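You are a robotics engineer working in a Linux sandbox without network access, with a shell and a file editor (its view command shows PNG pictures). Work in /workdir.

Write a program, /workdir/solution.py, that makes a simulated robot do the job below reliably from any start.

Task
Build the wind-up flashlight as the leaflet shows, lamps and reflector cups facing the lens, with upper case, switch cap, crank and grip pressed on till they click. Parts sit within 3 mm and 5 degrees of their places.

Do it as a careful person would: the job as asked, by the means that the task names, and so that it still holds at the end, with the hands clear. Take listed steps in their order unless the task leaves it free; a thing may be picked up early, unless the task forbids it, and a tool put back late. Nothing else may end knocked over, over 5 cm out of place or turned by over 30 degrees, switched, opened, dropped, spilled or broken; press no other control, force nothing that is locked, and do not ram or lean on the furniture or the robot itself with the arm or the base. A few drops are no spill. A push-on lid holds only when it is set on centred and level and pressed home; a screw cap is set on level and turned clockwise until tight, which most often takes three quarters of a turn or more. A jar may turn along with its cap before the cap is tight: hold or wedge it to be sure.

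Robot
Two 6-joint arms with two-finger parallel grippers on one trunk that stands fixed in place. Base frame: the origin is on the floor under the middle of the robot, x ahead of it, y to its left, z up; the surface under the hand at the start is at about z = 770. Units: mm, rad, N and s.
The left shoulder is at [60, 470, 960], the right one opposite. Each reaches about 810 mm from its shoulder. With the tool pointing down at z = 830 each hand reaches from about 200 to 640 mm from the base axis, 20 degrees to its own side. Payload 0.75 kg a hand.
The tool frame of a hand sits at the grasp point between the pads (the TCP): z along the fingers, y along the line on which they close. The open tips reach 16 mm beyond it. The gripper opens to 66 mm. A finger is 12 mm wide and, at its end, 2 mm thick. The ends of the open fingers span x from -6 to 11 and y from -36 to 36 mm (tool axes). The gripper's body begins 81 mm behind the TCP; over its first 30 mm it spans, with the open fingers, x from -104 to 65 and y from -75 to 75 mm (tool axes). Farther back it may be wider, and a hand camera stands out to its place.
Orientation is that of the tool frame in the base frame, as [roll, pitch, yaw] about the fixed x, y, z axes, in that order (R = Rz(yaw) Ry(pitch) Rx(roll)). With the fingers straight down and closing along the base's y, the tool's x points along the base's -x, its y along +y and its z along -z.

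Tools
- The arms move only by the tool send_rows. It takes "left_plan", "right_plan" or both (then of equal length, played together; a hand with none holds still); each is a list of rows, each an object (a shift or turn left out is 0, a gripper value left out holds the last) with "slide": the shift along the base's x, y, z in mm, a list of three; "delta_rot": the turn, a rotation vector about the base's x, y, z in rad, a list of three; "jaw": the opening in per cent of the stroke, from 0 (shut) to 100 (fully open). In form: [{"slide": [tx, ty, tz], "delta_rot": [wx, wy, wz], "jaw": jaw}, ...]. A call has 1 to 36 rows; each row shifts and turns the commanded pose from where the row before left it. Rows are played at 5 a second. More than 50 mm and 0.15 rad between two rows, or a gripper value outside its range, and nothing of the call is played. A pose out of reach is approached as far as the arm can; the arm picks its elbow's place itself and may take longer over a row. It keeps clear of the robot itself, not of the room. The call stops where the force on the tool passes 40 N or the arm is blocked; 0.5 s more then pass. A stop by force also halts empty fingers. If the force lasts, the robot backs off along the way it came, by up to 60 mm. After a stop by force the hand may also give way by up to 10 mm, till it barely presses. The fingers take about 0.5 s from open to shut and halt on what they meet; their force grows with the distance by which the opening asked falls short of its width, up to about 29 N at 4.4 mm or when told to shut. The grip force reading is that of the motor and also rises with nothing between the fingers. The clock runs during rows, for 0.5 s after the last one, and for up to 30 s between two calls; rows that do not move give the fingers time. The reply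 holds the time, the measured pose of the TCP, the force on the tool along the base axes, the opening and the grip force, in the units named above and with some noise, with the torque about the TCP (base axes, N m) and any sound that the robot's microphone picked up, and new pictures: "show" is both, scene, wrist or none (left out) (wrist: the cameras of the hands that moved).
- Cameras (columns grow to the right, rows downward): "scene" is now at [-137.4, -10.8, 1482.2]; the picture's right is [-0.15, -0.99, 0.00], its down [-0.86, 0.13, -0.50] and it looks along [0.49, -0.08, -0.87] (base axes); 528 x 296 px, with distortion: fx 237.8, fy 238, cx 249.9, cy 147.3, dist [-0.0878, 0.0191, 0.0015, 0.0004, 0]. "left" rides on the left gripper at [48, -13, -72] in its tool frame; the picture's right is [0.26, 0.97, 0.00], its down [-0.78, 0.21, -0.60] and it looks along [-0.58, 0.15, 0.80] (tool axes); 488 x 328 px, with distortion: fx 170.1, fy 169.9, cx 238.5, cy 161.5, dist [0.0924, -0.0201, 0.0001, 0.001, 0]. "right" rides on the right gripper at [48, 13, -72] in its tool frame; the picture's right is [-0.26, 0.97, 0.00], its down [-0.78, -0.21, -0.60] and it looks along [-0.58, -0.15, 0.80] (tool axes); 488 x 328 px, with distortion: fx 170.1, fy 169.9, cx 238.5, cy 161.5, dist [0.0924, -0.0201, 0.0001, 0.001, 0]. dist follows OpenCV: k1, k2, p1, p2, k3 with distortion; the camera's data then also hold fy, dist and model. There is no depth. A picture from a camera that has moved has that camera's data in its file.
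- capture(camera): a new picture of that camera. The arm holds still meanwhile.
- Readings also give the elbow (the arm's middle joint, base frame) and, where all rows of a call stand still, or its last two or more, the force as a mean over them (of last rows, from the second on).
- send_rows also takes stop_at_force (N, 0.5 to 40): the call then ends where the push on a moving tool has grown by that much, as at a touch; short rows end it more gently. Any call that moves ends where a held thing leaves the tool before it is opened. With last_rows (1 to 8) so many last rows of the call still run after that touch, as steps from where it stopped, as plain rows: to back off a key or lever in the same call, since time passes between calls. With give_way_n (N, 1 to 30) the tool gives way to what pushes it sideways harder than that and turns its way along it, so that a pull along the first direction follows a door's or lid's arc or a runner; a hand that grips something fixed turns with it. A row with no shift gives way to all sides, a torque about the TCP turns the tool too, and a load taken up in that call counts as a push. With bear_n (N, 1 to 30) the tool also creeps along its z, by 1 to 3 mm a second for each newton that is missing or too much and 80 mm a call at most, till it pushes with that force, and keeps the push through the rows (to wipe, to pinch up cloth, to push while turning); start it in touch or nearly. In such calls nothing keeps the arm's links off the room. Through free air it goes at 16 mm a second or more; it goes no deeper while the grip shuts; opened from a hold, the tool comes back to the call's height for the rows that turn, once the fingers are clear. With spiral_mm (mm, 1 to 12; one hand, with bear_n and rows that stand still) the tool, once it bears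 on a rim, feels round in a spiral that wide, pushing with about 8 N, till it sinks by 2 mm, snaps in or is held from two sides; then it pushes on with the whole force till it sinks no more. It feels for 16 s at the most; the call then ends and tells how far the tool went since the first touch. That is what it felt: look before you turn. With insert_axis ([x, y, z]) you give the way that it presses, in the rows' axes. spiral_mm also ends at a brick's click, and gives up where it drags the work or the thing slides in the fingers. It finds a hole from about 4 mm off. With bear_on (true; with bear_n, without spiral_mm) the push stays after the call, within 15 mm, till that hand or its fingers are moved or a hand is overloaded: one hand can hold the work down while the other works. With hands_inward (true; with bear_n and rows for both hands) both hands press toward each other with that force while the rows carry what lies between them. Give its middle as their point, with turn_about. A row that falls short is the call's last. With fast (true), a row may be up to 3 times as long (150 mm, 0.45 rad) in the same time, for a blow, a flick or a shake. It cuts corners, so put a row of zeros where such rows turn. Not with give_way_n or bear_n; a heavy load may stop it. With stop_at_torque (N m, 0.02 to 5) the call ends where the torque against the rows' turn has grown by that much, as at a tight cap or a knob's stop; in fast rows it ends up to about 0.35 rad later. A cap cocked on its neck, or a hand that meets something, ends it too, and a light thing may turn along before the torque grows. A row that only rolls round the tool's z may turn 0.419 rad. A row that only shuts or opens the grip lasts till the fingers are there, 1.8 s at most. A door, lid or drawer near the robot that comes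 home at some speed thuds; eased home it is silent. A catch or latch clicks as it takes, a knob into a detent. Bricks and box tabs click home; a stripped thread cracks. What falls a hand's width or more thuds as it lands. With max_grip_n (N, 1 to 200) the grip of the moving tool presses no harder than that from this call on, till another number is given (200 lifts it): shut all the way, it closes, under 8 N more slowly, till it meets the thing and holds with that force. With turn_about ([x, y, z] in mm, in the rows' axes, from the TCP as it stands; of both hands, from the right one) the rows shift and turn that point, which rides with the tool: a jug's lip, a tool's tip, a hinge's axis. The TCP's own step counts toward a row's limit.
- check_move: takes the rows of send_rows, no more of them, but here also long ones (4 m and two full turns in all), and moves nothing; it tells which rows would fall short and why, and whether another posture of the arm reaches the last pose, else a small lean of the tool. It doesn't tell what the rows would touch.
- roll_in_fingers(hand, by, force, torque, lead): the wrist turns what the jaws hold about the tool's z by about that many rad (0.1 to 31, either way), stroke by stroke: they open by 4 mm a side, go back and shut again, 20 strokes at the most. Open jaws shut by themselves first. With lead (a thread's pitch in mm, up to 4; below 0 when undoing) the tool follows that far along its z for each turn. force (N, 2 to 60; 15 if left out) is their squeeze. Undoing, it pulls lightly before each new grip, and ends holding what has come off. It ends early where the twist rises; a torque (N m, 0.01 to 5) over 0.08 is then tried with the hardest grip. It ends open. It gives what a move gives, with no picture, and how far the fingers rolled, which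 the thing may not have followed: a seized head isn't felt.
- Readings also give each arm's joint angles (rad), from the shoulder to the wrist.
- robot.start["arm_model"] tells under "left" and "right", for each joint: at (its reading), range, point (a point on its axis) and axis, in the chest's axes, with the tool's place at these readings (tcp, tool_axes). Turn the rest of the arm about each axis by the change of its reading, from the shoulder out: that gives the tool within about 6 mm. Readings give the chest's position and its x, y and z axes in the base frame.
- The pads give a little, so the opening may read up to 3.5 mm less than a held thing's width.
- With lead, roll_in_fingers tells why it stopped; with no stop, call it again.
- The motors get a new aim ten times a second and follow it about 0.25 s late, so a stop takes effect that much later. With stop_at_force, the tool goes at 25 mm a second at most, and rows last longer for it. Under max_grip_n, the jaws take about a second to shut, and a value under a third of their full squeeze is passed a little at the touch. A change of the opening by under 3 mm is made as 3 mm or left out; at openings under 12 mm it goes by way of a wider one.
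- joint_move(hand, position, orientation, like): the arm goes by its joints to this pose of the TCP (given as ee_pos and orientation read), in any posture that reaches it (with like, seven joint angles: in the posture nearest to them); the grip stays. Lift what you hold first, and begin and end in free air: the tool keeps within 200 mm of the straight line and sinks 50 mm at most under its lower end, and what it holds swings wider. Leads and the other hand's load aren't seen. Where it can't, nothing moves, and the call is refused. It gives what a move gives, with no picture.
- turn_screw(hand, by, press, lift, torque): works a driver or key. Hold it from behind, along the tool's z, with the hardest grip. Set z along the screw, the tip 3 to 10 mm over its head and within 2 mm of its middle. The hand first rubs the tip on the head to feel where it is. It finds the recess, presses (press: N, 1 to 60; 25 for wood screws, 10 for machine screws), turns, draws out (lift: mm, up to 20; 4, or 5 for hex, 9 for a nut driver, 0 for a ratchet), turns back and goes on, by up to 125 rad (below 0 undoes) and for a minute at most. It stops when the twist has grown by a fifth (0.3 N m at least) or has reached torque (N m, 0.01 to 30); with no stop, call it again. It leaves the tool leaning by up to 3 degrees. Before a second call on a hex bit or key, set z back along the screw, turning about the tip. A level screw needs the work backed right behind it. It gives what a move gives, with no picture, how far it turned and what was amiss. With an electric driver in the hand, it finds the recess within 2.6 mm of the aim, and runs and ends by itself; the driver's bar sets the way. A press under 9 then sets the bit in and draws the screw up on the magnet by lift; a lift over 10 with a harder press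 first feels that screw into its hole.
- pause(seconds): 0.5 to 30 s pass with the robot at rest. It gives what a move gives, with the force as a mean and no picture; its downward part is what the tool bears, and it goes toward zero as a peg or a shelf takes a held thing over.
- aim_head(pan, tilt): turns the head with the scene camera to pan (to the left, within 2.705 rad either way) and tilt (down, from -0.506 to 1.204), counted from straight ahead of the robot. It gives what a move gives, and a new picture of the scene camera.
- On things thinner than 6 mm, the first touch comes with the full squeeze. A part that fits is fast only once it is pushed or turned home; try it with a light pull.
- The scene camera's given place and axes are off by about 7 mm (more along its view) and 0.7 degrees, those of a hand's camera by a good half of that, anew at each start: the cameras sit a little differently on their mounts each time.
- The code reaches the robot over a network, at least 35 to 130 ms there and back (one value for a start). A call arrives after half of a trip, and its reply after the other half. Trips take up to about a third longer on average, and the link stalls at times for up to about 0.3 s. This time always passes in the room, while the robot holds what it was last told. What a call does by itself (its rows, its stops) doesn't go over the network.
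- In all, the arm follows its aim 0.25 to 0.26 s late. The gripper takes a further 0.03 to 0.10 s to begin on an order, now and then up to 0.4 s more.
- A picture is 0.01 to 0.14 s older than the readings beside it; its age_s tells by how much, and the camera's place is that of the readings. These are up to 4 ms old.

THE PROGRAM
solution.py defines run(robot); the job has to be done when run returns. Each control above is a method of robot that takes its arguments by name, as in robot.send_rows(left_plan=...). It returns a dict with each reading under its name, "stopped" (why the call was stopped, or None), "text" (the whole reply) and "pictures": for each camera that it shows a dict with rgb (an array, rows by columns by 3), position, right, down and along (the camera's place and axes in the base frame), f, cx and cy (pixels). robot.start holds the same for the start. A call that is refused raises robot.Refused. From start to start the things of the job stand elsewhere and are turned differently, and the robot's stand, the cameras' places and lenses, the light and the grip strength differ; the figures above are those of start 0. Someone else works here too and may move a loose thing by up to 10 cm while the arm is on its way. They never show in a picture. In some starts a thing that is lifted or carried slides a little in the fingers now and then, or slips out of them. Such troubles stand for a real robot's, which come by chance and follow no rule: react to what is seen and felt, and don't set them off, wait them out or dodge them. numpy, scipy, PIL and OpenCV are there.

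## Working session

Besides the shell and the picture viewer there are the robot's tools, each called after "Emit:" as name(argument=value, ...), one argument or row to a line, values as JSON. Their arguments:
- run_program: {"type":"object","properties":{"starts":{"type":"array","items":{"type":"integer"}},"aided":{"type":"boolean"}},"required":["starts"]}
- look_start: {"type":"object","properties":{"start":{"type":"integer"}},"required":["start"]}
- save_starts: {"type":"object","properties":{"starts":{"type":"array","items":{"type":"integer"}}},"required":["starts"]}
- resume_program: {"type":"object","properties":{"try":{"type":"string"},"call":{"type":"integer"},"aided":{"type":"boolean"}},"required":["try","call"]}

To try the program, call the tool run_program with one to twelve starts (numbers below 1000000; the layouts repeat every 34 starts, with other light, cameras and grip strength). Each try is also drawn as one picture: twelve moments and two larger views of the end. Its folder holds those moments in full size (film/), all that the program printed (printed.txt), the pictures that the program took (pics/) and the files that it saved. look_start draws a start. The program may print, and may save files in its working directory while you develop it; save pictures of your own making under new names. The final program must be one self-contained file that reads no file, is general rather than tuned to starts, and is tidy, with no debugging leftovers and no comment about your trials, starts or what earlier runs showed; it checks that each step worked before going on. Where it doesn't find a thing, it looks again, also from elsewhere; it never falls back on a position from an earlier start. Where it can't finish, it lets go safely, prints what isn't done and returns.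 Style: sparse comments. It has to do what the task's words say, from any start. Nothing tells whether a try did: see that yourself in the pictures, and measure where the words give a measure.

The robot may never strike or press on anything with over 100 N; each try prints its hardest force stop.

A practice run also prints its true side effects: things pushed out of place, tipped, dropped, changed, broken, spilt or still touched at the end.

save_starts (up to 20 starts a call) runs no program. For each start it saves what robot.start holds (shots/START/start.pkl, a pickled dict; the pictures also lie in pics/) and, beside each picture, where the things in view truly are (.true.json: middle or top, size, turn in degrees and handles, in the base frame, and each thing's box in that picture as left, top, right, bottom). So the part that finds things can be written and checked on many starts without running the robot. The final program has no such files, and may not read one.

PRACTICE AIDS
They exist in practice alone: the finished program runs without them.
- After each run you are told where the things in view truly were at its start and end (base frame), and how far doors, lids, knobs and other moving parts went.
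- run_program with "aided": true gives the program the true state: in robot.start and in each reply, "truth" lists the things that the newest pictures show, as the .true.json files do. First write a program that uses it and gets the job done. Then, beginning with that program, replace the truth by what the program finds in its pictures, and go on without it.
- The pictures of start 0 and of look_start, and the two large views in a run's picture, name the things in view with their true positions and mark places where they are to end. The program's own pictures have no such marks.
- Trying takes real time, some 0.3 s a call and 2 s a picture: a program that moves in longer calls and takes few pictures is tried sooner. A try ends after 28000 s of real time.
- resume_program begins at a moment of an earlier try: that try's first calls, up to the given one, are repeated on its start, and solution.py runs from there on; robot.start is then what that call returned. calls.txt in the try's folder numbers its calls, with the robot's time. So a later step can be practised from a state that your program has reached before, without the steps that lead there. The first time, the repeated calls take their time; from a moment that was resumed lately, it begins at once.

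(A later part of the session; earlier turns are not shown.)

```bash
cd /workdir; cat src/d_models.py src/e_kinematics.py; cat rig.py; cat lv.py off.py
```

```text
# ---------------------------------------------------------------- the hand and the bench

def fingers(width):
    sections = [(16, -4.4, 5.3, 0, 1.5), (-6, -12.4, 9.4, 2.2, 11.9), (-40, -24.9, 17.5, 5.6, 23.1),
                (-44, -25, 24, 6, 25), (-70, -25, 27, 8, 28)]
    return [dict(stuff=FINGER, corners=np.array([[s[1 + i], side * (width / 2 + s[3 + j]), s[0]]
                                                 for s in pair for j in (0, 1) for i in (0, 1)]))
            for pair in zip(sections, sections[1:]) for side in (-1, 1)]


def skin(pieces, step):
    """Points all over the faces of blocks."""
    points = []
    for a, b, c, d in np.array([p['corners'] for p in pieces])[:, BLOCK_FACES].reshape(-1, 4, 3):
        u, v = (np.linspace(0, 1, int(max(norm(e), norm(f)) / step) + 2) for e, f in ((b - a, c - d), (d - a, c - b)))
        u, v = (w.reshape(-1, 1) for w in np.meshgrid(u, v))
        points.append((a + u * (b - a)) * (1 - v) + (d + u * (c - d)) * v)
    return np.unique(np.vstack(points).round(1), axis=0)


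TIPS = np.vstack([skin(fingers(0)[1:2], 4.0), skin(fingers(0)[3:8:2], 18.0)])
BODY = skin([box((-30, 40), (-62, 62), (-70, -112), VOID), box((20, 65), (-30, 30), (-70, -112), VOID),
             box((-104, 0), (-24, 24), (-108, -152), VOID), box((-35, 35), (-35, 35), (-112, -230), VOID)], 32.0)


def finger_points(width):
    one = TIPS + [0, width / 2, 0]
    return np.vstack([one, one * [1, -1, 1]])


# The bench has its origin under the middle of the lower case, on the mat; x points to the lens.
MAT_X, MAT_Y, MAT_THICK, TABLE_EDGE, TABLE_Z = (-279.5, 279.5), (-170, 49.5), 9.0, -190.0, 770.0
FLOOR, WALL = 3.5, 19.7
POSTS = [(-32, 17.1, 24.2), (-8, 21.8, 28.7), (18.1, 26.3, 33.1)]
HOLDERS = 135, 195


def lower_case():
    pieces = [box((-75, 75), (-28, 28), (0, FLOOR), ORANGE), box((-75, -72), (-28, 28), (0, WALL), ORANGE),
              rod(14.2, (FLOOR, 8.3), ORANGE, (-52, 0), 12.4)]
    for s in (-1, 1):
        pieces += [box((-75, 75), (s * 28, s * 25), (0, WALL), ORANGE), rod(9.5, (FLOOR, 8.3), ORANGE, (34.1, s * 15.2), 7.9)]
        pieces += [box(x, (s * 20.7, s * 27), (FLOOR, 17.6), ORANGE) for x in ((46.3, 48.3), (52.3, 54.3), (67.3, 69.2), (73.2, 75))]
    for x, shoulder_z, top in POSTS:
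        pieces += [rod(3.5, (FLOOR, shoulder_z), ORANGE, (x, 0)), rod(1.3, (shoulder_z, top), STEEL, (x, 0))]
    return pieces


def fixtures():
    pieces = [box(MAT_X, MAT_Y, (-MAT_THICK, 0), MAT), box((138.5, 146.5), (-122, -98), (0, 7.8), WOOD)]
    for s in (-1, 1):
        pieces += [box((s * 75.9, s * 83.8), (-36.8, 36.8), (0, 6.3), WOOD)]
        pieces += [box((s * 20, s * 83.8), (t * 28.9, t * 36.8), (0, 6.3), WOOD) for t in (-1, 1)]
        pieces += [box((x + s * 1.9, x + s * 7), (-20, 20), (0, 8.5), WOOD) for x in HOLDERS]
    return pieces


FIXTURES, BENCH = Shape(fixtures(), 3.0), Shape(fixtures() + lower_case(), 3.0)
TABLE_TOP = Shape([box((-900, 900), (-300, 600), (-40, -MAT_THICK), TABLE)], 1000)
I4 = np.eye(4)
BATTERY_BOX = Shape([box((-48, 48), (-38, 38), (-MAT_THICK, 35), VOID)], 1000)
KEEP_OUT = [(BATTERY_BOX, frame(rot(EZ * 9 * DEG), (205, 138, 0))), (BATTERY_BOX, frame(rot(EZ * -5 * DEG), (350, 122, 0))),
            (Shape([box((-535, -376), (-178, -102), (-MAT_THICK, 48), VOID)], 1000), I4)]


# ---------------------------------------------------------------- the parts

def hold(at, width, cost=0.0, across=EY, pitch=(-60, 60), depth=3):
    """A family of grasps round a point: the fingers close along across and come in at any pitch about it."""
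    poses = []
    for a in np.arange(pitch[0], pitch[1] + 1, 7.5) * DEG:
        z = rot(unit(across) * a) @ -(EY if across[2] else EZ)
        for y in unit(across), -unit(across):
            R = np.c_[np.cross(y, z), y, z]
            poses.append((frame(R, at - R @ (PAD - EZ * depth)), width, cost))
    return poses


class Kind:
    """A sort of part, with its origin under its middle as built and x toward the lens.

    entry: how far above its seat it begins to engage; give: how far its seat yields to a push;
    ups: what points up when it rests on a flat top; flips: axes of half turns that make no difference;
    wrong: the axis of a half turn that looks much the same but is wrong; plain: the support of a sure fit."""

    def __init__(self, colour, pieces, holds, entry, ups, spins=False, flips=(), wrong=None, clicks=False, give=0.0):
        self.colour, self.entry, self.spins, self.wrong, self.clicks, self.give = colour, entry, spins, wrong, clicks, give
        self.shape, self.ups = Shape(pieces, 1.5), unit(ups)
        self.plain = {MIRROR: 0.32, STEEL: 0.21, GREY: 0.24, WHITE: 0.26, GLASS: 0.33, BLACK: 0.18}.get(colour, 0.15)
        low, high = self.shape.points.min(0), self.shape.points.max(0)
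        self.middle, self.size = (low + high) / 2, high - low
        self.radius = np.linalg.norm(self.shape.points - self.middle, axis=1).max()
        self.top = EZ * (100 - self.shape.cast(np.array([0, 2.0, 100]), -EZ[None])[0][0])
        flips = [I4] + [self.half_turn(axis) for axis in flips]
        self.turns = np.array([F @ turn(EZ * a) for F in flips for a in np.arange(0, 360, 10 if spins else 360) * DEG])
        holds = [h for h in sum(holds, []) if self.shape.distance(apply(h[0], finger_points(h[1] + 3))).min() > 1.2]
        self.grasps, self.widths, self.costs = (np.array([h[k] for h in holds]) for k in range(3))

    def half_turn(self, axis):
        return shift(*self.middle) @ turn(axis * np.pi) @ shift(*-self.middle)


def gear(colour, radius, hub, height):
    pieces = [rod(radius, (0, 3.3), colour, bore=1.6), rod(hub, (3.3, height), colour, bore=1.6 * (colour != RED))]
    holds = [hold((0, 0, z), 2 * hub, cost) for z, cost in ((min(height - 4.5, 13), 0), (height - 2, 0.7))]
    holds.append(hold((0, 0, 1.6), 2 * radius, 3, pitch=(-180, 175)))
    return Kind(colour, pieces, holds, 7.5, [EZ, -EZ, (3.3 - height, 0, hub - radius)], spins=True)


def plate(colour, half, pieces, **more):
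    holds = [hold((0, 0, z), 48, cost, pitch=(-90, 90)) for z, cost in ((25, 0.6), (28, 1.0))]
    holds += [hold((0, y, z), 2 * half, cost + abs(y) / 30, EX, (-67.5, 67.5)) for y in (-14, 0, 14) for z, cost in ((24, 0), (28, 0.5))]
    holds.append(hold((0, 0, 15.5), 31, 1.0, EZ, ANY))
    pieces = [box((-half, half), (-24, 24), (0, 31), colour)] + pieces
    return Kind(colour, pieces, holds, 16.5, [EZ, EX, -EX, EY], **more)


def peg(colour, pieces, width, heights, entry, **more):
    holds = [hold((0, 0, z), width, cost, pitch=pitch) for z, cost, pitch in heights]
    return Kind(colour, pieces, holds, entry, [EZ, EX, -EZ], spins=True, **more)


PAD = np.array([0.45, 0, 16])
LAMPS, SIDEWAYS = (-15, 0, 15), np.c_[EY, EZ, EX]
ABOVE, BELOW, ANY = (-90, 90), (90, 270), (-180, 175)
DYNAMO = Kind(STEEL, [rod(12, (0, 13), STEEL), rod(4.3, (13, 24), BRASS)],
              [hold((0, 0, 10), 24, 0, pitch=ANY), hold((0, 0, 12), 24, 0.6), hold((0, 0, 18.5), 8.6, 0.5), hold((0, 0, 21), 8.6, 1)],
              5.1, [EZ, EX], spins=True)
CELL = peg(GREEN, [rod(7.5, (0, 21), GREEN)], 15, [(15, 0, ABOVE), (17.5, 0.4, ABOVE), (20, 1.2, ABOVE)], 5.1, flips=[EY])
BOARD = plate(GREEN, 1.5, [box((1.5, 1.7), (y - 3.3, y + 3.3), (12.2, 18.8), YELLOW) for y in LAMPS], flips=[EX], wrong=EZ)
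LENS = plate(GLASS, 1.5, [], flips=[EX, EY, EZ])
REFLECTOR = plate(MIRROR, 6, [rod(r, (s * 6, s * 6.05), HOLE, (y, 15.5), axes=SIDEWAYS)
                             for y in LAMPS for s, r in ((-1, 2.9), (1, 7))], flips=[EX], wrong=EZ)
LOWER_CASE = Kind(ORANGE, lower_case(), [], 0, [EZ])
UPPER_CASE = Kind(BLACK, [box((-75, 75), (-28, 28), (16.2, 19.2), BLACK), box((-75, -72), (-28, 28), (0, 18.2), BLACK),
                          rod(6.25, (19.2, 19.25), HOLE, (18, 0)), rod(2, (19.2, 25.5), STEEL, (52, 0))]
                  + [box((-75, 75), (s * 28, s * 25), (0, 18.2), BLACK) for s in (-1, 1)],
                  [hold((x, 0, 11), 56, (x / 35) ** 2) for x in (-40, -20, 0, 20, 40)], 16, [EZ, -EZ], wrong=EZ, clicks=True)
CAP = peg(CYAN, [rod(7, (0, 9), CYAN), rod(2.8, (-0.05, 0), HOLE)], 14,
          [(5.5, 0, ABOVE), (7.5, 0.4, ABOVE), (3.5, 0, BELOW), (1.5, 0.4, BELOW)], 6.2, wrong=EX, clicks=True)
GRIP = peg(BLACK, [rod(7.3, (0, 15.7), BLACK), rod(5.8, (15.7, 18), BLACK)], 14.6,
           [(9.5, 0, ANY), (12, 0.3, ABOVE)], 8.6, wrong=EX, clicks=True, give=4.5)
CRANK = Kind(GREY, [rod(8.8, (0, 14.4), GREY, bore=4.9), rod(8.8, (12.4, 14.4), GREY),
                    box((-57.6, -6), (-4.3, 4.3), (7.8, 13.4), GREY), rod(2, (13.4, 22), STEEL, (-52.5, 0))],
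             [hold((0, 0, 9), 17.6, abs(a) / 60, rot(EZ * a * DEG) @ EY, ANY) for a in (-35, -18, 0, 18, 35)]
             + [hold((-52.5, 0.4 * s, 18.6), 4, 2, EX, sorted((45 * s, 53 * s)), 0) for s in (-1, 1)]
             + [hold((0, 0, 1), 17.6, 2, EX, BELOW), hold((-20, 0, 10.6), 5.6, 0.3, EZ, ANY)],
             9, [(0.16, 0, 1), (0.078, 1, 0), (0.078, -1, 0), (-0.127, 0, -1)], clicks=True)

# The leaflet's steps: each part, and its place on the part that bears it.
STEPS = [('dynamo', DYNAMO, 'lower case', (-52, 0, FLOOR)),
         ('first cell', CELL, 'lower case', (34.1, 15.2, FLOOR)),
         ('second cell', CELL, 'lower case', (34.1, -15.2, FLOOR)),
         ('small gear', gear(WHITE, 15.8, 5.8, 18), 'lower case', (-32, 0, 17.1)),
         ('middle gear', gear(YELLOW, 17.8, 5.8, 14), 'lower case', (-8, 0, 21.8)),
         ('drive gear', gear(RED, 19.6, 4.5, 25.5), 'lower case', (18.1, 0, 26.3)),
         ('lamp board', BOARD, 'lower case', (50.3, 0, FLOOR)),
         ('reflector', REFLECTOR, 'lower case', (60.8, 0, FLOOR)),
         ('lens', LENS, 'lower case', (71.25, 0, FLOOR)),
         ('upper case', UPPER_CASE, 'lower case', (0, 0, 20)),
         ('switch cap', CAP, 'upper case', (52, 0, 19.3)),
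         ('crank', CRANK, 'drive gear', (0, 0, 17)),
         ('grip', GRIP, 'crank', (-52.5, 0, 13.7))]
EASIEST_TO_TELL = ['upper case', 'drive gear', 'middle gear', 'first cell', 'second cell', 'switch cap', 'small gear',
                   'lamp board', 'crank', 'grip', 'dynamo', 'lens', 'reflector']


# ---------------------------------------------------------------- kinematics

JOINTS = [0, 1, 3, 4, 5, 6]
LOWEST = np.array([-3.05, -1.81, 0.035, -3.05, -1.83, -3.05])
HIGHEST = np.array([3.05, 1.22, 3.10, 3.05, 2.19, 3.05])
ELBOW, FOREARM, HAND = np.array([59.6, 0, 300]), 300.0, 199.8
UPPER, KINK = norm(ELBOW), np.arctan2(ELBOW[0], ELBOW[2])
DOWN = np.diag([-1.0, 1, -1])


def shoulder(side):
    return np.array([60.0, -470 * side, 960])


def chain(side, q):
    """The frames of the six joints and of the tool, and the Jacobian. side: 1 right, -1 left."""
    axes = [EZ * side, EY, EY, EZ * side, EY, EZ * side]
    T, frames = shift(*shoulder(side)), []
    for axis, a, link in zip(axes, q, (0, ELBOW, 0, EZ * FOREARM, 0, EZ * HAND)):
        frames.append(T @ turn(axis * a))
        T = frames[-1] @ frame(None, link)
    frames = np.array(frames + [T])
    axes = np.einsum('nij,nj->ni', frames[:6, :3, :3], axes)
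    return frames, np.c_[np.cross(axes, T[:3, 3] - frames[:6, :3, 3]), axes].T


def forward(side, q):
    return chain(side, q)[0][6]


def backward(side, T):
    """Joint angles for one or many tool poses, and the distances from the shoulder to the wrist."""
    R = T[..., :3, :3]
    w = T[..., :3, 3] - HAND * R[..., 2] - shoulder(side)
    waist, out, far = np.arctan2(w[..., 1], w[..., 0]), np.hypot(w[..., 0], w[..., 1]), np.linalg.norm(w, axis=-1)
    span, line = np.minimum(far, 600), np.arctan2(out, w[..., 2])
    a, b = (line + s * np.arccos(np.clip((near ** 2 + span ** 2 - other ** 2) / (2 * near * span), -1, 1))
            for s, near, other in ((-1, UPPER, FOREARM), (1, FOREARM, UPPER)))
    c, s, cb, sb = np.cos(waist), np.sin(waist), np.cos(b), np.sin(b)
    M = np.moveaxis(np.array([[c * cb, s * cb, -sb], [-s, c, 0 * c], [c * sb, s * sb, cb]]), (0, 1), (-2, -1)) @ R
    q = [side * waist, a - KINK, b - a + KINK, side * np.arctan2(M[..., 1, 2], M[..., 0, 2]),
         np.arccos(np.clip(M[..., 2, 2], -1, 1)), side * np.arctan2(M[..., 2, 1], -M[..., 2, 0])]
    return np.stack(q, -1), far


def read_joints(name, reply):
    """The coarse joint readings, refined by the finer reading of the tool's place."""
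    side = 1 if name == 'right' else -1
    q = np.array(reply[name + '_joint angles'])[JOINTS]
    frames, J = chain(side, q)
    T = frame(Rotation.from_euler('xyz', reply[name + '_orientation']).as_matrix(), reply[name + '_ee_pos'])
    w = np.repeat([0.07, 0.0012], 3) ** -2.0
    return q + np.linalg.solve(J.T @ (w[:, None] * J) + np.eye(6) / 0.0005 ** 2, J.T @ (w * gap(T, frames[6])))


class Calibration:
    """What the readings of one arm miss, learnt from its pictures of the bench by a Kalman filter."""
    OFFSET, LOCAL, FLANGE, BASE = slice(0, 6), slice(6, 12), slice(12, 18), slice(18, 21)
    SIGMA = np.r_[0.02, 0.015, 0.015, [0.035] * 3, [0.001] * 3, [0.002] * 3, [0.5] * 3, [0.004] * 3, 12, 12, 1]

    def __init__(self, side):
        self.side, self.error, self.doubt = side, np.zeros(21), np.diag(self.SIGMA ** 2)
        self.error[self.FLANGE][:3] = 3.4, 0, -1.0
        self.last, self.room = None, I4

    def flange(self):
        return nudge(np.eye(4), self.error[self.FLANGE])

    def tool(self, q, about=None):
        """The true pose of the tool over the bench at readings q; with about, also how that point moves with the errors."""
        e = self.error
        frames, J = chain(self.side, q + e[self.OFFSET] + e[self.LOCAL])
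        T = self.room @ shift(*e[self.BASE]) @ frames[6] @ self.flange()
        if about is None:
            return T
        H = np.c_[J, J, np.kron(np.eye(2), frames[6, :3, :3]), np.eye(6, 3)]
        H[:3] += np.cross(H[3:].T, apply(inv(self.room), about) - frames[6, :3, 3] - e[self.BASE]).T
        return T, np.kron(np.eye(2), self.room[:3, :3]) @ H

    def rough_joints(self, T):
        q, far = backward(self.side, shift(*-self.error[self.BASE]) @ inv(self.room) @ T @ inv(self.flange()))
        return q - self.error[self.OFFSET], far

    def joints(self, T):
        q = self.rough_joints(T)[0]
        for _ in range(3):
            q = q + wrap(self.rough_joints(T)[0] - self.rough_joints(self.tool(q))[0])
        return q

    def expect(self, q, about):
        """The tool's pose at q and its covariance about a point. Local errors fade as the joints move."""
        if self.last is not None:
            keep = np.ones(21)
            keep[self.LOCAL] = np.exp(-np.abs(q - self.last) / 0.3 - norm(q - self.last) / 0.8 - 0.02)
            self.error *= keep
            self.doubt = self.doubt * np.outer(keep, keep) + np.diag((1 - keep ** 2) * self.SIGMA ** 2)
        self.last = q
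        T, H = self.tool(q, about)
        return T, H @ self.doubt @ H.T + np.diag([0.15] * 3 + [0.001] * 3) ** 2

    def learn(self, q, about, T, doubt):
        """Takes in the tool's pose T at q with its covariance, as found by a fit that began with expect()."""
        for turn_no in range(2):
            guess, H = self.tool(q, about)
            if not turn_no:
                before = H @ self.doubt @ H.T + np.diag([0.15] * 3 + [0.001] * 3) ** 2
                gain = self.doubt @ H.T @ np.linalg.inv(before)
            lever = shift(*apply(inv(T), about))
            self.error = self.error + gain @ gap(T @ lever, guess @ lever)
        self.doubt = self.doubt - gain @ (before - doubt) @ gain.T
import os; os.environ['OMP_NUM_THREADS']='1'; os.environ['OPENBLAS_NUM_THREADS']='1'
import dev, functools, traceback, resource
from dev import *
cv2.setNumThreads(1)
class G: f=None; depth=0; ims=[]; b=None; robot=None; part=None; low=[]; shots=[]; t0=time.time(); L=None
def log(*a):
    if G.f is None: G.f=open('log.txt','a')
    print('%4d '%(G.robot.n if G.robot else 0)+' '*G.depth+' '.join(str(x) for x in a),file=G.f,flush=True)
def f1(v,d=1): return ','.join('%.*f'%(d,x) for x in np.ravel(v))
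def pstr(p):
    if p.pose is None: return p.name+'@None'
    return '%s@%s t%.0f'%(p.name,f1(p.centre),angle(p.pose[:3,2],EZ)/DEG)
class Count:
    def __init__(s,r,n=0):
        s.r=r; s.n=n; s.start=r.start; s.Refused=r.Refused; s.truth={}
        if n: s.start={**r.start,'pictures':pickle.load(open('/workdir/shots/0/start.pkl','rb'))['pictures']}
    def __getattr__(s,k):
        f=getattr(s.r,k)
        def g(*a,**kw):
            s.n+=1; r=f(*a,**kw)
            if r.get('truth') and r.get('pictures'):
                s.truth={}
                for t in r['truth']: s.truth.setdefault(t['name'],[]).append(t)
            return r
        return g
def true_of(p):
    l=G.robot.truth.get(TNAME.get(p.name),[])
    if not l or G.L is None: return ''
    B=inv(case_of(G.L)); ref=p.centre if p.pose is not None else np.zeros(3)
    t=min(l,key=lambda t:norm(apply(B,t['centre'])-ref))
    return ' TRUE %s t%s y%s'%(f1(apply(B,t['centre'])),t.get('tilt'),t.get('yaw'))
def show(v):
    if isinstance(v,Part): return pstr(v)
    if isinstance(v,Arm): return v.name
    if isinstance(v,np.ndarray) and v.shape==(4,4): return 'T(%s l%.0f)'%(f1(v[:3,3]),min(angle(v[:3,2],EZ),angle(v[:3,2],-EZ))/DEG)
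    if isinstance(v,np.ndarray) and v.size<=6: return f1(v)
    if isinstance(v,(bool,np.bool_)): return str(v)
    if isinstance(v,(float,int)): return '%.2f'%v
    if isinstance(v,Fit): return 'fit(%.2f n%d %s)'%(v.support,v.count,show(v.T))
    if v is None: return '-'
    return '.'
def traced(cls,name,after=None):
    f=getattr(cls,name)
    @functools.wraps(f)
    def g(self,*a,**k):
        log('>',name,*[show(v) for v in a]); G.depth+=1
        try: r=f(self,*a,**k)
        except Exception as e:
            G.depth-=1; log('!',name,repr(e)[:200]); raise
        G.depth-=1
        if r is not None and show(r)!='.' or after: log('<',name,show(r),after(self,*a) if after else '')
        return r
    setattr(cls,name,g)
def state(self,p,*a): return pstr(p)+true_of(p)+(' mis '+f1(p.misplacement()) if p.is_on_case() else '')
for n in 'calibrate survey close_views grasp carry let_go put_down insert press move make_room review turn_crank rest_crank withdraw in_hand'.split(): traced(Builder,n)
for n in 'track inspect seek'.split(): traced(Builder,n,state)
traced(Builder,'take_stock',lambda s,*a:'\n'+'\n'.join('        '+pstr(p)+'   was '+(f1(true_part(G.L,p.name)[0]) if G.L is not None and true_part(G.L,p.name)[0] is not None else '?') for p in s.parts))
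for n in 'push feel_round'.split(): traced(Arm,n)
traced(Arm,'lower',lambda s,*a:'F%.0f'%s.force)
traced(Arm,'find_fingers')
_send=Arm.send
def send(self,steps,*a,**o):
    try: return _send(self,steps,*a,**o)
    finally:
        r=self.reply; txt=' | '.join(l[:160] for l in r['text'].split('\n') if l and not l.startswith(('left_','right_','time','chest','head pan','truth','left joints','right joints')))
        fr=sys._getframe(1); names=[]
        while fr.f_code.co_filename.endswith('f_arm.py'): names.append(fr.f_code.co_name); fr=fr.f_back
        log('  .',self.name[0],names[-1] if names else '',len(steps),'pad',f1(apply(self.pose,PAD)),'w%.1f'%self.width,'F'+f1(r[self.name+'_contact_force'],0),txt,('STOP '+r['stopped']) if r['stopped'] else '')
Arm.send=send
def picture(part,fit,view,tag):
    w=max(70,part.kind.radius*2.6*view.f/norm(view.pose[:3,3]-apply(fit.T,part.kind.middle)))
    G.ims.append(overlay(view,[(part.kind.shape,fit.T)],view.see(apply(fit.T,part.kind.middle)),(w,w),160/w,'%d %s %.2f'%(G.robot.n,tag[:6],fit.support),gamma=.75))
    k=(len(G.ims)-1)//60; sheet(G.ims[k*60:],10,'ov%d.png'%k)
    if len(G.ims)%60==0: G.ims[:]=[None]*len(G.ims)
def owner(shape):
    ps=[p for p in G.b.kit.values() if p.kind.shape is shape]
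    return ps[0] if ps else None
_hunt=dev.hunt
def hunt(views,shape,T,info,*a,**k):
    fit=_hunt(views,shape,T,info,*a,**k); p=G.b and owner(shape)
    fr=sys._getframe(1)
    while fr.f_code.co_name in('fit','<listcomp>'): fr=fr.f_back
    c=fr.f_code.co_name
    if p:
        log('  ~',c,p.name,'sup %.2f/%.2f n%d'%(fit.support,p.kind.plain,fit.count),'d',f1(gap(fit.T@shift(*p.kind.middle),T@shift(*p.kind.middle))*U),'at',f1(apply(fit.T,p.kind.middle)),'t%.1f'%(angle(fit.T[:3,2],EZ)/DEG),true_of(G.part) if G.part and G.part.kind is p.kind else '')
        if p.kind is not LOWER_CASE and c!='take_stock': picture(p,fit,views[0],c)
    else: log('  ~',c,'score %.2f'%fit.score,f1(gap(fit.T,T)*U))
    return fit
dev.hunt=hunt
def fitted(name):
    f=getattr(dev,name)
    def g(kind,views,*a,**k):
        r=f(kind,views,*a,**k); fit=r[0] if isinstance(r,tuple) else r; p=owner(kind.shape)
        log('  ~',name,p.name,'none' if fit is None else 'sup %.2f/%.2f n%d at %s t%.0f'%(fit.support,kind.plain,fit.count,f1(apply(fit.T,kind.middle)),angle(fit.T[:3,2],EZ)/DEG),'margin %.2f'%r[1] if isinstance(r,tuple) else '')
        if fit is not None and sys._getframe(1).f_code.co_name=='inspect': picture(p,fit,views[0],name)
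        return r
    setattr(dev,name,g)
for n in 'locate right_way_round find'.split(): fitted(n)
_pv=Builder.place_view
def place_view(self,arm,shot,*a,**k):
    v,s=_pv(self,arm,shot,*a,**k)
    if G.keep:
        pic={**shot[0],'rgb':None}
        pickle.dump(dict(n=G.robot.n,arm=arm.name,shot=(pic,*shot[1:]),png=cv2.imencode('.png',np.asarray(shot[0]['rgb']))[1],pose=v.pose,tool=arm.calibration.tool(shot[1]),mount=arm.mount,gains=arm.gains,score=s,truth=G.robot.truth,parts=[(p.pose,p.built) for p in self.kit.values()],held=self.held and (self.held[0].name,*self.held[1:])),open('views.pkl','ab'))
    return v,s
G.keep=True
Builder.place_view=place_view
def save(b,name):
    st=dict(calls=G.robot.n,L=G.L,parts=[(p.pose,p.built,p.snapped) for p in b.kit.values()],active=b.active and b.active.name,arms=[{k:v for k,v in a.__dict__.items() if k not in('robot','calibration','slack','reply')}|dict(cal=a.calibration.__dict__,slack=a.slack.__dict__) for a in b.arms])
    pickle.dump(st,open(name+'.pkl','wb')); log('SAVED',name,G.robot.n)
def load(b,st):
    for p,s in zip(b.kit.values(),st['parts']): p.pose,p.built,p.snapped=s
    for a,d in zip(b.arms,st['arms']):
        a.calibration.__dict__.update(d.pop('cal')); a.slack.__dict__.update(d.pop('slack')); a.__dict__.update(d)
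        if a.name==st['active']: b.active=a
_build=Builder.build
def build(self,part):
    save(self,'s%d'%self.parts.index(part)); G.part=part; n=G.robot.n
    log('==== BUILD',part.name,'robot time %.0f'%self.active.time,'real %.0f'%(time.time()-G.t0),'cpu %.0f'%time.process_time(),'MB',resource.getrusage(0).ru_maxrss//1024)
    _build(self,part); log('==== DONE',state(self,part)); G.summary.append('%s:%d'%(part.name.replace(' ','')[:4],G.robot.n-n))
G.summary=[]
Builder.build=build
_rest=Builder.rest_crank
def rest_crank(self): save(self,'s13'); G.part=self.kit['crank']; _rest(self)
Builder.rest_crank=rest_crank
_init=Builder.__init__
def init(self,robot): _init(self,robot); G.b=self
Builder.__init__=init
def _print(*a): log('PRINT',*a); print(*[str(x)[:100] for x in a])
dev.print=_print
def start(robot):
    G.robot=Count(robot)
    if robot.start.get('truth'): G.L=int(truth_of(robot))
    else:
        d=os.getcwd().split('start')[-1].split('/')[0]
        G.L=int(d)%34 if d.isdigit() else None
    log('layout',G.L,os.getcwd())
    try: dev.run(G.robot)
    except Exception: log(traceback.format_exc()); print(traceback.format_exc()[-600:])
    print(' '.join(G.summary),'calls',G.robot.n,'real %.0f cpu %.0f'%(time.time()-G.t0,time.process_time()))
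def resume(robot,fn,body=None):
    st=pickle.load(open(fn,'rb')); G.robot=Count(robot,st['calls']); G.L=st['L']; b=Builder(G.robot); load(b,st)
    try:
        if body: body(b)
        else:
            for p in b.parts:
                if not p.built:
                    if p.kind is UPPER_CASE: b.review()
                    b.build(p)
            b.rest_crank()
    except Exception: log(traceback.format_exc()); print(traceback.format_exc()[-600:])
    b.withdraw()
    print(' '.join(G.summary),'calls',G.robot.n,'real %.0f cpu %.0f'%(time.time()-G.t0,time.process_time()))
def views_of(run):
    f=open('/workdir/runs/%s/views.pkl'%run,'rb'); out=[]
    while True:
        try: out.append(pickle.load(f))
        except EOFError: return out
def view_from(e):
    v=View({**e['shot'][0],'rgb':cv2.imdecode(e['png'],1)},e['gains']); v.pose=e['pose']; v.bodies=[(Shape(fingers(e['shot'][2]),50),inv(e['mount']))]; return v
import sys,re
run=sys.argv[1]; a=int(sys.argv[2]); b=int(sys.argv[3]); lev=int(sys.argv[4]) if len(sys.argv)>4 else 1
import glob
fn=glob.glob('/workdir/runs/%s/log.txt'%run.replace('_','_start'))[0]
last=None; buf=[]
def flush():
    global buf,last
    if buf:
        n=buf[0][0]; 
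        if lev>=2: print(n,last,' '.join('%s|%s'%(p,F) for _,p,w,F,t in buf),'w'+buf[-1][2],*[x[4] for x in buf if x[4]])
        elif lev==1 and (last[2:] not in('travel','shot','line','rise','lead_to','settle') or any(x[4] for x in buf)): print(n,last,buf[0][1],'z',' '.join('%s|%s'%(p.split(',')[2],F.split(',')[2]) for _,p,w,F,t in buf),'>',','.join(buf[-1][1].split(',')[:2]),'w'+buf[-1][2],*[x[4] for x in buf if x[4]])
        elif any(x[4] for x in buf): print(n,last,*[x[4] for x in buf if x[4]])
    buf=[]; last=None
for l in open(fn):
    m=re.match(r'\s*(\d+) (.*)',l.rstrip())
    if not m or not a<=int(m[1])<=b: continue
    n,s=m[1],m[2].strip()
    k=re.match(r'\. (\w \w*) \d+ pad (\S+) w(\S+) F(\S+)\s*(.*)',s)
    if k:
        if k[1]!=last: flush()
        last=k[1]; buf.append((n,k[2],k[3],k[4],k[5].strip()[:150])); continue
    if lev<3 and re.match(r'> (lower|in_hand|close_views|carry|let_go|push|track|inspect|feel)|< (carry|seek|move|in_hand)',s): continue
    if lev<2 and re.match(r'~ (refit_host lower|take_stock|place_view|find)|> (seek|move|insert)|< lower',s): continue
    if lev<1 and s[0]=='~': continue
    flush()
    print(n,re.sub(r' d \S+| y-?\d+\.0','',s)[:170] if lev<3 else s)
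flush()
from rig import *
class R0:
    start=pickle.load(open('/workdir/shots/0/start.pkl','rb')); Refused=KeyError; n=0; truth={}
G.robot=R0; G.f=open('/dev/null','w')
def at(run,state,n=None):
    run=run.replace('_','_start'); b=Builder(R0); load(b,pickle.load(open('/workdir/runs/%s/%s.pkl'%(run,state),'rb')))
    b.V={e['n']:e for e in views_of(run)}
    if n:
        for p,(T,bu) in zip(b.kit.values(),b.V[min(k for k in b.V if k>=n)]['parts']): p.pose,p.built=T,bu
    return b
```

```bash
cd /workdir; for s in 7 12; do grep -E "==== BUILD" runs/032_start$s/log.txt | cut -c1-110; tail -n 2 runs/032_start$s/printed.txt; done; grep -n "SAVED" runs/032_start7/log.txt | tr '\n' ' '; grep -n "SAVED" runs/032_start12/log.txt | tr '\n' ' '
```

```text
  42 ==== BUILD dynamo robot time 108 real 247 cpu 56 MB 344
  95 ==== BUILD first cell robot time 235 real 336 cpu 61 MB 344
 147 ==== BUILD second cell robot time 333 real 428 cpu 65 MB 344
 233 ==== BUILD small gear robot time 540 real 625 cpu 75 MB 344
 286 ==== BUILD middle gear robot time 638 real 724 cpu 80 MB 344
 399 ==== BUILD drive gear robot time 847 real 961 cpu 89 MB 344
 456 ==== BUILD lamp board robot time 946 real 1047 cpu 94 MB 344
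 529 ==== BUILD reflector robot time 1104 real 1203 cpu 103 MB 344
 607 ==== BUILD lens robot time 1282 real 1388 cpu 119 MB 344
 678 ==== BUILD upper case robot time 1423 real 1530 cpu 130 MB 344
 747 ==== BUILD switch cap robot time 1549 real 1659 cpu 143 MB 344
 808 ==== BUILD crank robot time 1675 real 1831 cpu 149 MB 344
1106 ==== BUILD grip robot time 2318 real 2545 cpu 207 MB 368
Stopped: the crank does not rest on the switch cap. Not mounted: nothing
dyna:53 firs:52 seco:86 smal:53 midd:113 driv:57 lamp:73 refl:78 lens:59 uppe:69 swit:61 cran:298 grip:69 calls 1250 real 2813 cpu 223
  40 ==== BUILD dynamo robot time 105 real 225 cpu 47 MB 344
  87 ==== BUILD first cell robot time 223 real 303 cpu 51 MB 344
 201 ==== BUILD second cell robot time 442 real 483 cpu 61 MB 344
 255 ==== BUILD small gear robot time 535 real 554 cpu 66 MB 344
 307 ==== BUILD middle gear robot time 633 real 626 cpu 71 MB 344
 456 ==== BUILD drive gear robot time 905 real 886 cpu 84 MB 344
 553 ==== BUILD lamp board robot time 1066 real 1013 cpu 92 MB 344
 678 ==== BUILD reflector robot time 1285 real 1241 cpu 104 MB 344
 807 ==== BUILD lens robot time 1538 real 1474 cpu 127 MB 344
 878 ==== BUILD upper case robot time 1702 real 1613 cpu 138 MB 344
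 949 ==== BUILD switch cap robot time 1826 real 1771 cpu 152 MB 344
1009 ==== BUILD crank robot time 1938 real 1902 cpu 157 MB 344
1068 ==== BUILD grip robot time 2048 real 2042 cpu 166 MB 344
Stopped: the crank does not rest on the switch cap. Not mounted: nothing
dyna:47 firs:114 seco:54 smal:52 midd:149 driv:97 lamp:125 refl:129 lens:57 uppe:71 swit:60 cran:59 grip:63 calls 1285 real 2474 cpu 184
132:  42 SAVED s0 42 234:  95 SAVED s1 95 338: 147 SAVED s2 147 509: 233 SAVED s3 233 615: 286 SAVED s4 286 829: 399 SAVED s5 399 935: 456 SAVED s6 456 1078: 529 SAVED s7 529 1229: 607 SAVED s8 607 1407: 678 SAVED s9 678 1526: 747 SAVED s10 747 1639: 808 SAVED s11 808 2174:1106 SAVED s12 1106 2296:1175 SAVED s13 1175 129:  40 SAVED s0 40 225:  87 SAVED s1 87 446: 201 SAVED s2 201 550: 255 SAVED s3 255 650: 307 SAVED s4 307 930: 456 SAVED s5 456 1112: 553 SAVED s6 553 1354: 678 SAVED s7 678 1615: 807 SAVED s8 807 1789: 878 SAVED s9 878 1908: 949 SAVED s10 949 2016:1009 SAVED s11 1009 2127:1068 SAVED s12 1068 2243:1131 SAVED s13 1131 
```

```bash
cd /workdir; python lv.py 032_7 808 1106 1 | cut -c1-200 | head -170
```

```text
808 ~ refit_host upper case sup 0.11/0.18 n842 at 0.2,-0.4,33.3 t0.4
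808 ~ track switch cap sup 0.10/0.15 n117 at 52.0,0.7,43.8 t0.2  TRUE 55.0,-2.0,45.0 t0
808 ~ track switch cap sup 0.31/0.15 n158 at 53.8,-1.3,46.5 t1.6  TRUE 55.0,-2.0,45.0 t0
808 < track True switch cap@53.8,-1.3,46.5 t2 TRUE 55.0,-2.0,45.0 t0 mis 1.8,1.8,1.9
808 ==== DONE switch cap@53.8,-1.3,46.5 t2 TRUE 55.0,-2.0,45.0 t0 mis 1.8,1.8,1.9
808 SAVED s11 808
808 ==== BUILD crank robot time 1675 real 1831 cpu 149 MB 344
808 > survey
849 > take_stock .
849 ~ locate crank sup 0.30/0.24 n473 at 107.2,-136.9,10.9 t92
849 ~ locate crank sup 0.09/0.24 n312 at 303.2,64.8,5.7 t87
849 ~ locate crank sup 0.09/0.24 n300 at -42.6,-174.7,3.1 t67
849 ~ locate crank sup 0.14/0.24 n277 at 351.3,95.5,-1.3 t173
849 < take_stock -
856 ~ locate crank sup 0.32/0.24 n617 at 107.9,-136.1,6.8 t90
856 ~ inspect crank sup 0.27/0.24 n614 at 107.7,-136.1,7.6 t91.5  TRUE 108.0,-138.0,7.0 t90
856 < inspect True crank@107.9,-136.1,6.8 t90 TRUE 108.0,-138.0,7.0 t90
856 > grasp right crank@107.9,-136.1,6.8 t90 T(-52.5,12.1,28.6 l53) 4.00
858 ~ grasp crank sup 0.27/0.24 n178 at 107.0,-136.2,6.8 t89.9  TRUE 108.0,-138.0,7.0 t90
861 ~ grasp crank sup 0.07/0.24 n204 at 106.9,-135.9,6.8 t89.9  TRUE 106.0,-138.0,7.0 t90
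861 ! grasp Trouble('the crank is no longer there')
861 ! move Trouble('the crank is no longer there')
861 PRINT crank: the crank is no longer there
868 ~ locate crank sup 0.36/0.24 n616 at 105.2,-136.2,7.1 t90
868 ~ inspect crank sup 0.35/0.24 n617 at 105.2,-136.2,7.0 t89.7  TRUE 106.0,-138.0,7.0 t90
868 < inspect True crank@105.2,-136.2,7.1 t90 TRUE 106.0,-138.0,7.0 t90
868 > grasp right crank@105.2,-136.2,7.1 t90 T(-52.5,11.3,29.5 l46) 4.00
870 ~ grasp crank sup 0.23/0.24 n238 at 104.4,-136.5,7.3 t89.9  TRUE 106.0,-138.0,7.0 t90
874 ~ grasp crank sup 0.22/0.24 n243 at 104.2,-136.6,7.5 t90.0  TRUE 105.0,-138.0,7.0 t90
876 r lower 117.2,-161.4,16.4 z 16.4|2 14.4|2 13.2|1 11.0|2 9.0|3 7.6|4 7.5|7 7.4|7 > 117.7,-161.6 w10.5
888 r grip 118.5,-161.6,5.3 z 5.3|8 > 118.5,-161.6 w4.7
891 > put_down right T(75.0,-125.8,1.4 l9)
894 ~ in_hand crank sup 0.19/0.24 n141 at 75.4,-98.9,28.0 t8.6  TRUE 75.0,-100.0,27.0 t10
894 ~ in_hand crank sup 0.22/0.24 n140 at 75.4,-98.8,28.3 t8.6  TRUE 75.0,-100.0,27.0 t10
896 ~ in_hand crank sup 0.25/0.24 n140 at 75.6,-99.6,16.0 t9.1  TRUE 75.0,-101.0,15.0 t10
896 ~ in_hand crank sup 0.27/0.24 n138 at 75.6,-99.6,16.2 t9.0  TRUE 75.0,-101.0,15.0 t10
897 r lower 73.7,-69.8,18.8 z 18.8|1 15.0|-0 14.1|3 13.9|5 13.8|5 > 74.0,-70.8 w4.7
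902 r grip 74.2,-71.0,12.9 z 12.9|4 > 74.2,-71.0 w11.8
914 ~ locate crank sup 0.35/0.24 n624 at 74.3,-102.2,9.3 t8
914 ~ inspect crank sup 0.34/0.24 n622 at 74.2,-102.3,9.7 t7.9  TRUE 75.0,-102.0,9.0 t9
914 < inspect True crank@74.3,-102.2,9.3 t8 TRUE 75.0,-102.0,9.0 t9
914 > grasp right crank@74.3,-102.2,9.3 t8 T(8.4,-2.7,18.5 l45) 17.60
916 ~ grasp crank sup 0.47/0.24 n153 at 74.1,-102.6,9.3 t8.1  TRUE 75.0,-102.0,9.0 t9
918 ~ grasp crank sup 0.07/0.24 n113 at 74.0,-102.6,9.3 t8.2  TRUE 71.0,-102.0,10.0 t26
918 ! grasp Trouble('the crank is no longer there')
918 ! move Trouble('the crank is no longer there')
918 PRINT crank: the crank is no longer there
925 ~ locate crank sup 0.29/0.24 n624 at 74.6,-101.8,8.8 t9
925 ~ inspect crank sup 0.29/0.24 n625 at 74.7,-101.9,9.0 t8.6  TRUE 75.0,-102.0,9.0 t9
925 < inspect True crank@74.6,-101.8,8.8 t9 TRUE 75.0,-102.0,9.0 t9
925 > grasp right crank@74.6,-101.8,8.8 t9 T(9.0,-2.9,17.9 l45) 17.60
928 ~ grasp crank sup 0.52/0.24 n185 at 73.9,-101.9,8.8 t8.6  TRUE 75.0,-102.0,9.0 t9
931 ~ grasp crank sup 0.28/0.24 n212 at 74.3,-102.0,8.8 t8.6  TRUE 74.0,-102.0,9.0 t9
934 r lower 73.0,-124.3,16.9 z 16.9|-1 16.2|1 13.5|0 11.4|1 10.2|2 9.8|1 9.6|2 9.2|2 > 73.7,-124.6 w23.2
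944 r grip 73.6,-124.7,8.6 z 8.6|2 > 73.6,-124.7 w16.7
950 ~ in_hand crank sup 0.18/0.24 n196 at -5.8,3.1,88.9 t0.4  TRUE -6.0,0.0,90.0 t2
950 ~ in_hand crank sup 0.47/0.24 n194 at -4.9,1.2,90.8 t3.0  TRUE -6.0,0.0,90.0 t2
950 ~ refit_host drive gear sup 0.05/0.15 n2 at 17.8,0.1,40.4 t0.2
953 ~ in_hand crank sup 0.36/0.24 n194 at -5.2,-0.7,73.6 t0.5  TRUE -7.0,-2.0,73.0 t2
953 ~ in_hand crank sup 0.36/0.24 n194 at -4.8,-0.8,74.2 t1.3  TRUE -7.0,-2.0,73.0 t2
953 ~ refit_host drive gear sup 0.00/0.15 n0 at 17.8,0.1,40.4 t0.2
962 r lower 15.0,1.5,61.3 z 61.3|-1 58.8|0 58.8|4 58.6|5 > 14.5,2.3 w16.7
966 r feel_round 18.0,0.0,58.8 z 58.8|5 > 18.0,0.0 w16.7 the right tool went since the first touch: [-2.6, -3.6, 0.0]
967 r lower 14.8,3.2,58.7 z 58.7|12 58.4|9 > 15.0,3.3 w16.7
968 ! insert Trouble('the crank does not find its seat')
968 ! move Trouble('the crank does not find its seat')
968 PRINT crank: the crank does not find its seat
969 r grip 15.1,3.3,58.4 z 58.4|7 > 15.1,3.3 w16.7
975 r lower -58.8,-112.0,8.0 z 8.0|10 7.7|18 > -59.3,-111.5 w16.7
977 r grip -60.3,-111.2,8.4 z 8.4|-0 > -60.3,-111.2 w24.5
989 ~ locate crank sup 0.37/0.24 n629 at -83.2,-112.1,8.5 t8
989 ~ inspect crank sup 0.35/0.24 n630 at -83.1,-112.1,8.6 t8.1  TRUE -83.0,-113.0,9.0 t9
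989 < inspect True crank@-83.2,-112.1,8.5 t8 TRUE -83.0,-113.0,9.0 t9
989 > grasp right crank@-83.2,-112.1,8.5 t8 T(7.9,-2.6,19.0 l38) 17.60
992 ~ grasp crank sup 0.26/0.24 n202 at -82.9,-112.6,8.5 t8.2  TRUE -83.0,-113.0,9.0 t9
995 ~ grasp crank sup 0.25/0.24 n191 at -82.8,-112.7,8.5 t8.2  TRUE -83.0,-113.0,9.0 t9
999 r lower -60.2,-111.7,14.5 z 14.5|-1 13.0|-0 11.4|1 8.6|0 5.3|2 > -58.7,-112.6 w23.6
1008 r grip -59.9,-111.1,7.1 z 7.1|3 > -59.9,-111.1 w16.7
1013 ~ in_hand crank sup 0.37/0.24 n196 at -5.1,-0.1,80.5 t0.2  TRUE -6.0,-1.0,81.0 t1
1013 ~ in_hand crank sup 0.43/0.24 n195 at -4.6,-0.1,81.3 t0.4  TRUE -6.0,-1.0,81.0 t1
1013 ~ refit_host drive gear sup 0.00/0.15 n0 at 17.8,0.1,40.4 t0.2
1016 ~ in_hand crank sup 0.36/0.24 n194 at -6.8,0.4,76.4 t0.4  TRUE -8.0,0.0,77.0 t1
1016 ~ in_hand crank sup 0.40/0.24 n194 at -6.4,0.4,77.0 t0.8  TRUE -8.0,0.0,77.0 t1
1016 ~ refit_host drive gear sup 0.00/0.15 n0 at 17.8,0.1,40.4 t0.2
1019 r lower 15.0,1.8,62.2 z 62.2|0 59.9|-1 58.5|1 58.9|0 58.5|2 58.5|2 58.6|0 > 15.0,1.8 w16.7
1026 r feel_round 11.2,4.3,58.7 z 58.7|6 > 11.2,4.3 w16.7 the right tool went since the first touch: [1.1, 2.0, -0.1]
1027 r lower 14.5,2.7,58.6 z 58.6|4 58.5|4 > 14.9,2.5 w16.7
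1028 ! insert Trouble('the crank does not find its seat')
1028 ! move Trouble('the crank does not find its seat')
1028 PRINT crank: the crank does not find its seat
1029 r grip 15.0,2.4,58.5 z 58.5|4 > 15.0,2.4 w16.7
1035 r lower 7.3,-108.4,7.3 z 7.3|20 > 7.3,-108.4 w16.7
1036 r grip 7.4,-108.2,7.5 z 7.5|-1 > 7.4,-108.2 w23.6
1049 ~ locate crank sup 0.30/0.24 n611 at -14.9,-110.1,8.2 t9
1049 ~ inspect crank sup 0.30/0.24 n606 at -15.0,-110.1,8.1 t8.9  TRUE -15.0,-111.0,9.0 t9
1049 < inspect True crank@-15.0,-110.1,8.1 t9 TRUE -15.0,-111.0,9.0 t9
1049 > grasp right crank@-15.0,-110.1,8.1 t9 T(7.2,-2.3,19.6 l38) 17.60
1052 ~ grasp crank sup 0.35/0.24 n116 at -15.4,-110.1,8.2 t9.1  TRUE -15.0,-111.0,9.0 t9
1055 ~ grasp crank sup 0.38/0.24 n125 at -15.4,-110.0,8.2 t8.9  TRUE -15.0,-111.0,9.0 t9
1058 r lower 7.3,-108.7,17.5 z 17.5|1 17.2|0 15.4|0 14.6|2 12.8|1 11.1|1 9.2|1 8.2|1 > 7.9,-109.4 w23.9
1067 r grip 7.5,-108.9,8.4 z 8.4|2 > 7.5,-108.9 w17.1
1072 ~ in_hand crank sup 0.22/0.24 n78 at -7.0,1.2,85.3 t0.2  TRUE -7.0,-1.0,86.0 t5
1072 ~ in_hand crank sup 0.16/0.24 n78 at -7.3,1.2,80.9 t9.0  TRUE -7.0,-1.0,86.0 t5
1072 ~ refit_host drive gear sup 0.06/0.15 n39 at 17.8,0.1,40.4 t0.2
1074 ~ in_hand crank sup 0.20/0.24 n81 at -6.2,-0.2,70.4 t0.4  TRUE -6.0,-2.0,72.0 t5
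1074 ~ in_hand crank sup 0.21/0.24 n79 at -6.1,-0.3,70.3 t1.9  TRUE -6.0,-2.0,72.0 t5
1074 ~ refit_host drive gear sup 0.08/0.15 n32 at 17.8,0.1,40.4 t0.2
1082 r lower 16.5,0.6,61.7 z 61.7|-0 58.7|2 53.5|0 51.1|4 > 17.0,1.3 w16.7
1086 r push 18.0,0.1,51.2 z 51.2|4 50.5|9 50.2|12 49.9|16 49.5|20 48.4|21 49.0|10 49.4|4 > 19.4,-0.9 w16.7 heard: snap
1094 r grip 20.2,-1.3,45.2 z 45.2|1 > 20.2,-1.3 w20.5
1106 ~ refit_host drive gear sup 0.00/0.15 n0 at 17.8,0.1,40.4 t0.2
1106 ~ track crank sup 0.29/0.24 n530 at -7.6,-1.9,53.8 t1.6  TRUE -8.0,-3.0,51.0 t7
1106 ~ track crank sup 0.39/0.24 n513 at -8.1,-1.9,51.5 t6.3  TRUE -8.0,-3.0,51.0 t7
1106 < track True crank@-8.1,-1.9,51.5 t6 TRUE -8.0,-3.0,51.0 t7 mis 2.5,-4.1,7.3
1106 ==== DONE crank@-8.1,-1.9,51.5 t6 TRUE -8.0,-3.0,51.0 t7 mis 2.5,-4.1,7.3
1106 SAVED s12 1106
1106 ==== BUILD grip robot time 2318 real 2545 cpu 207 MB 368
```

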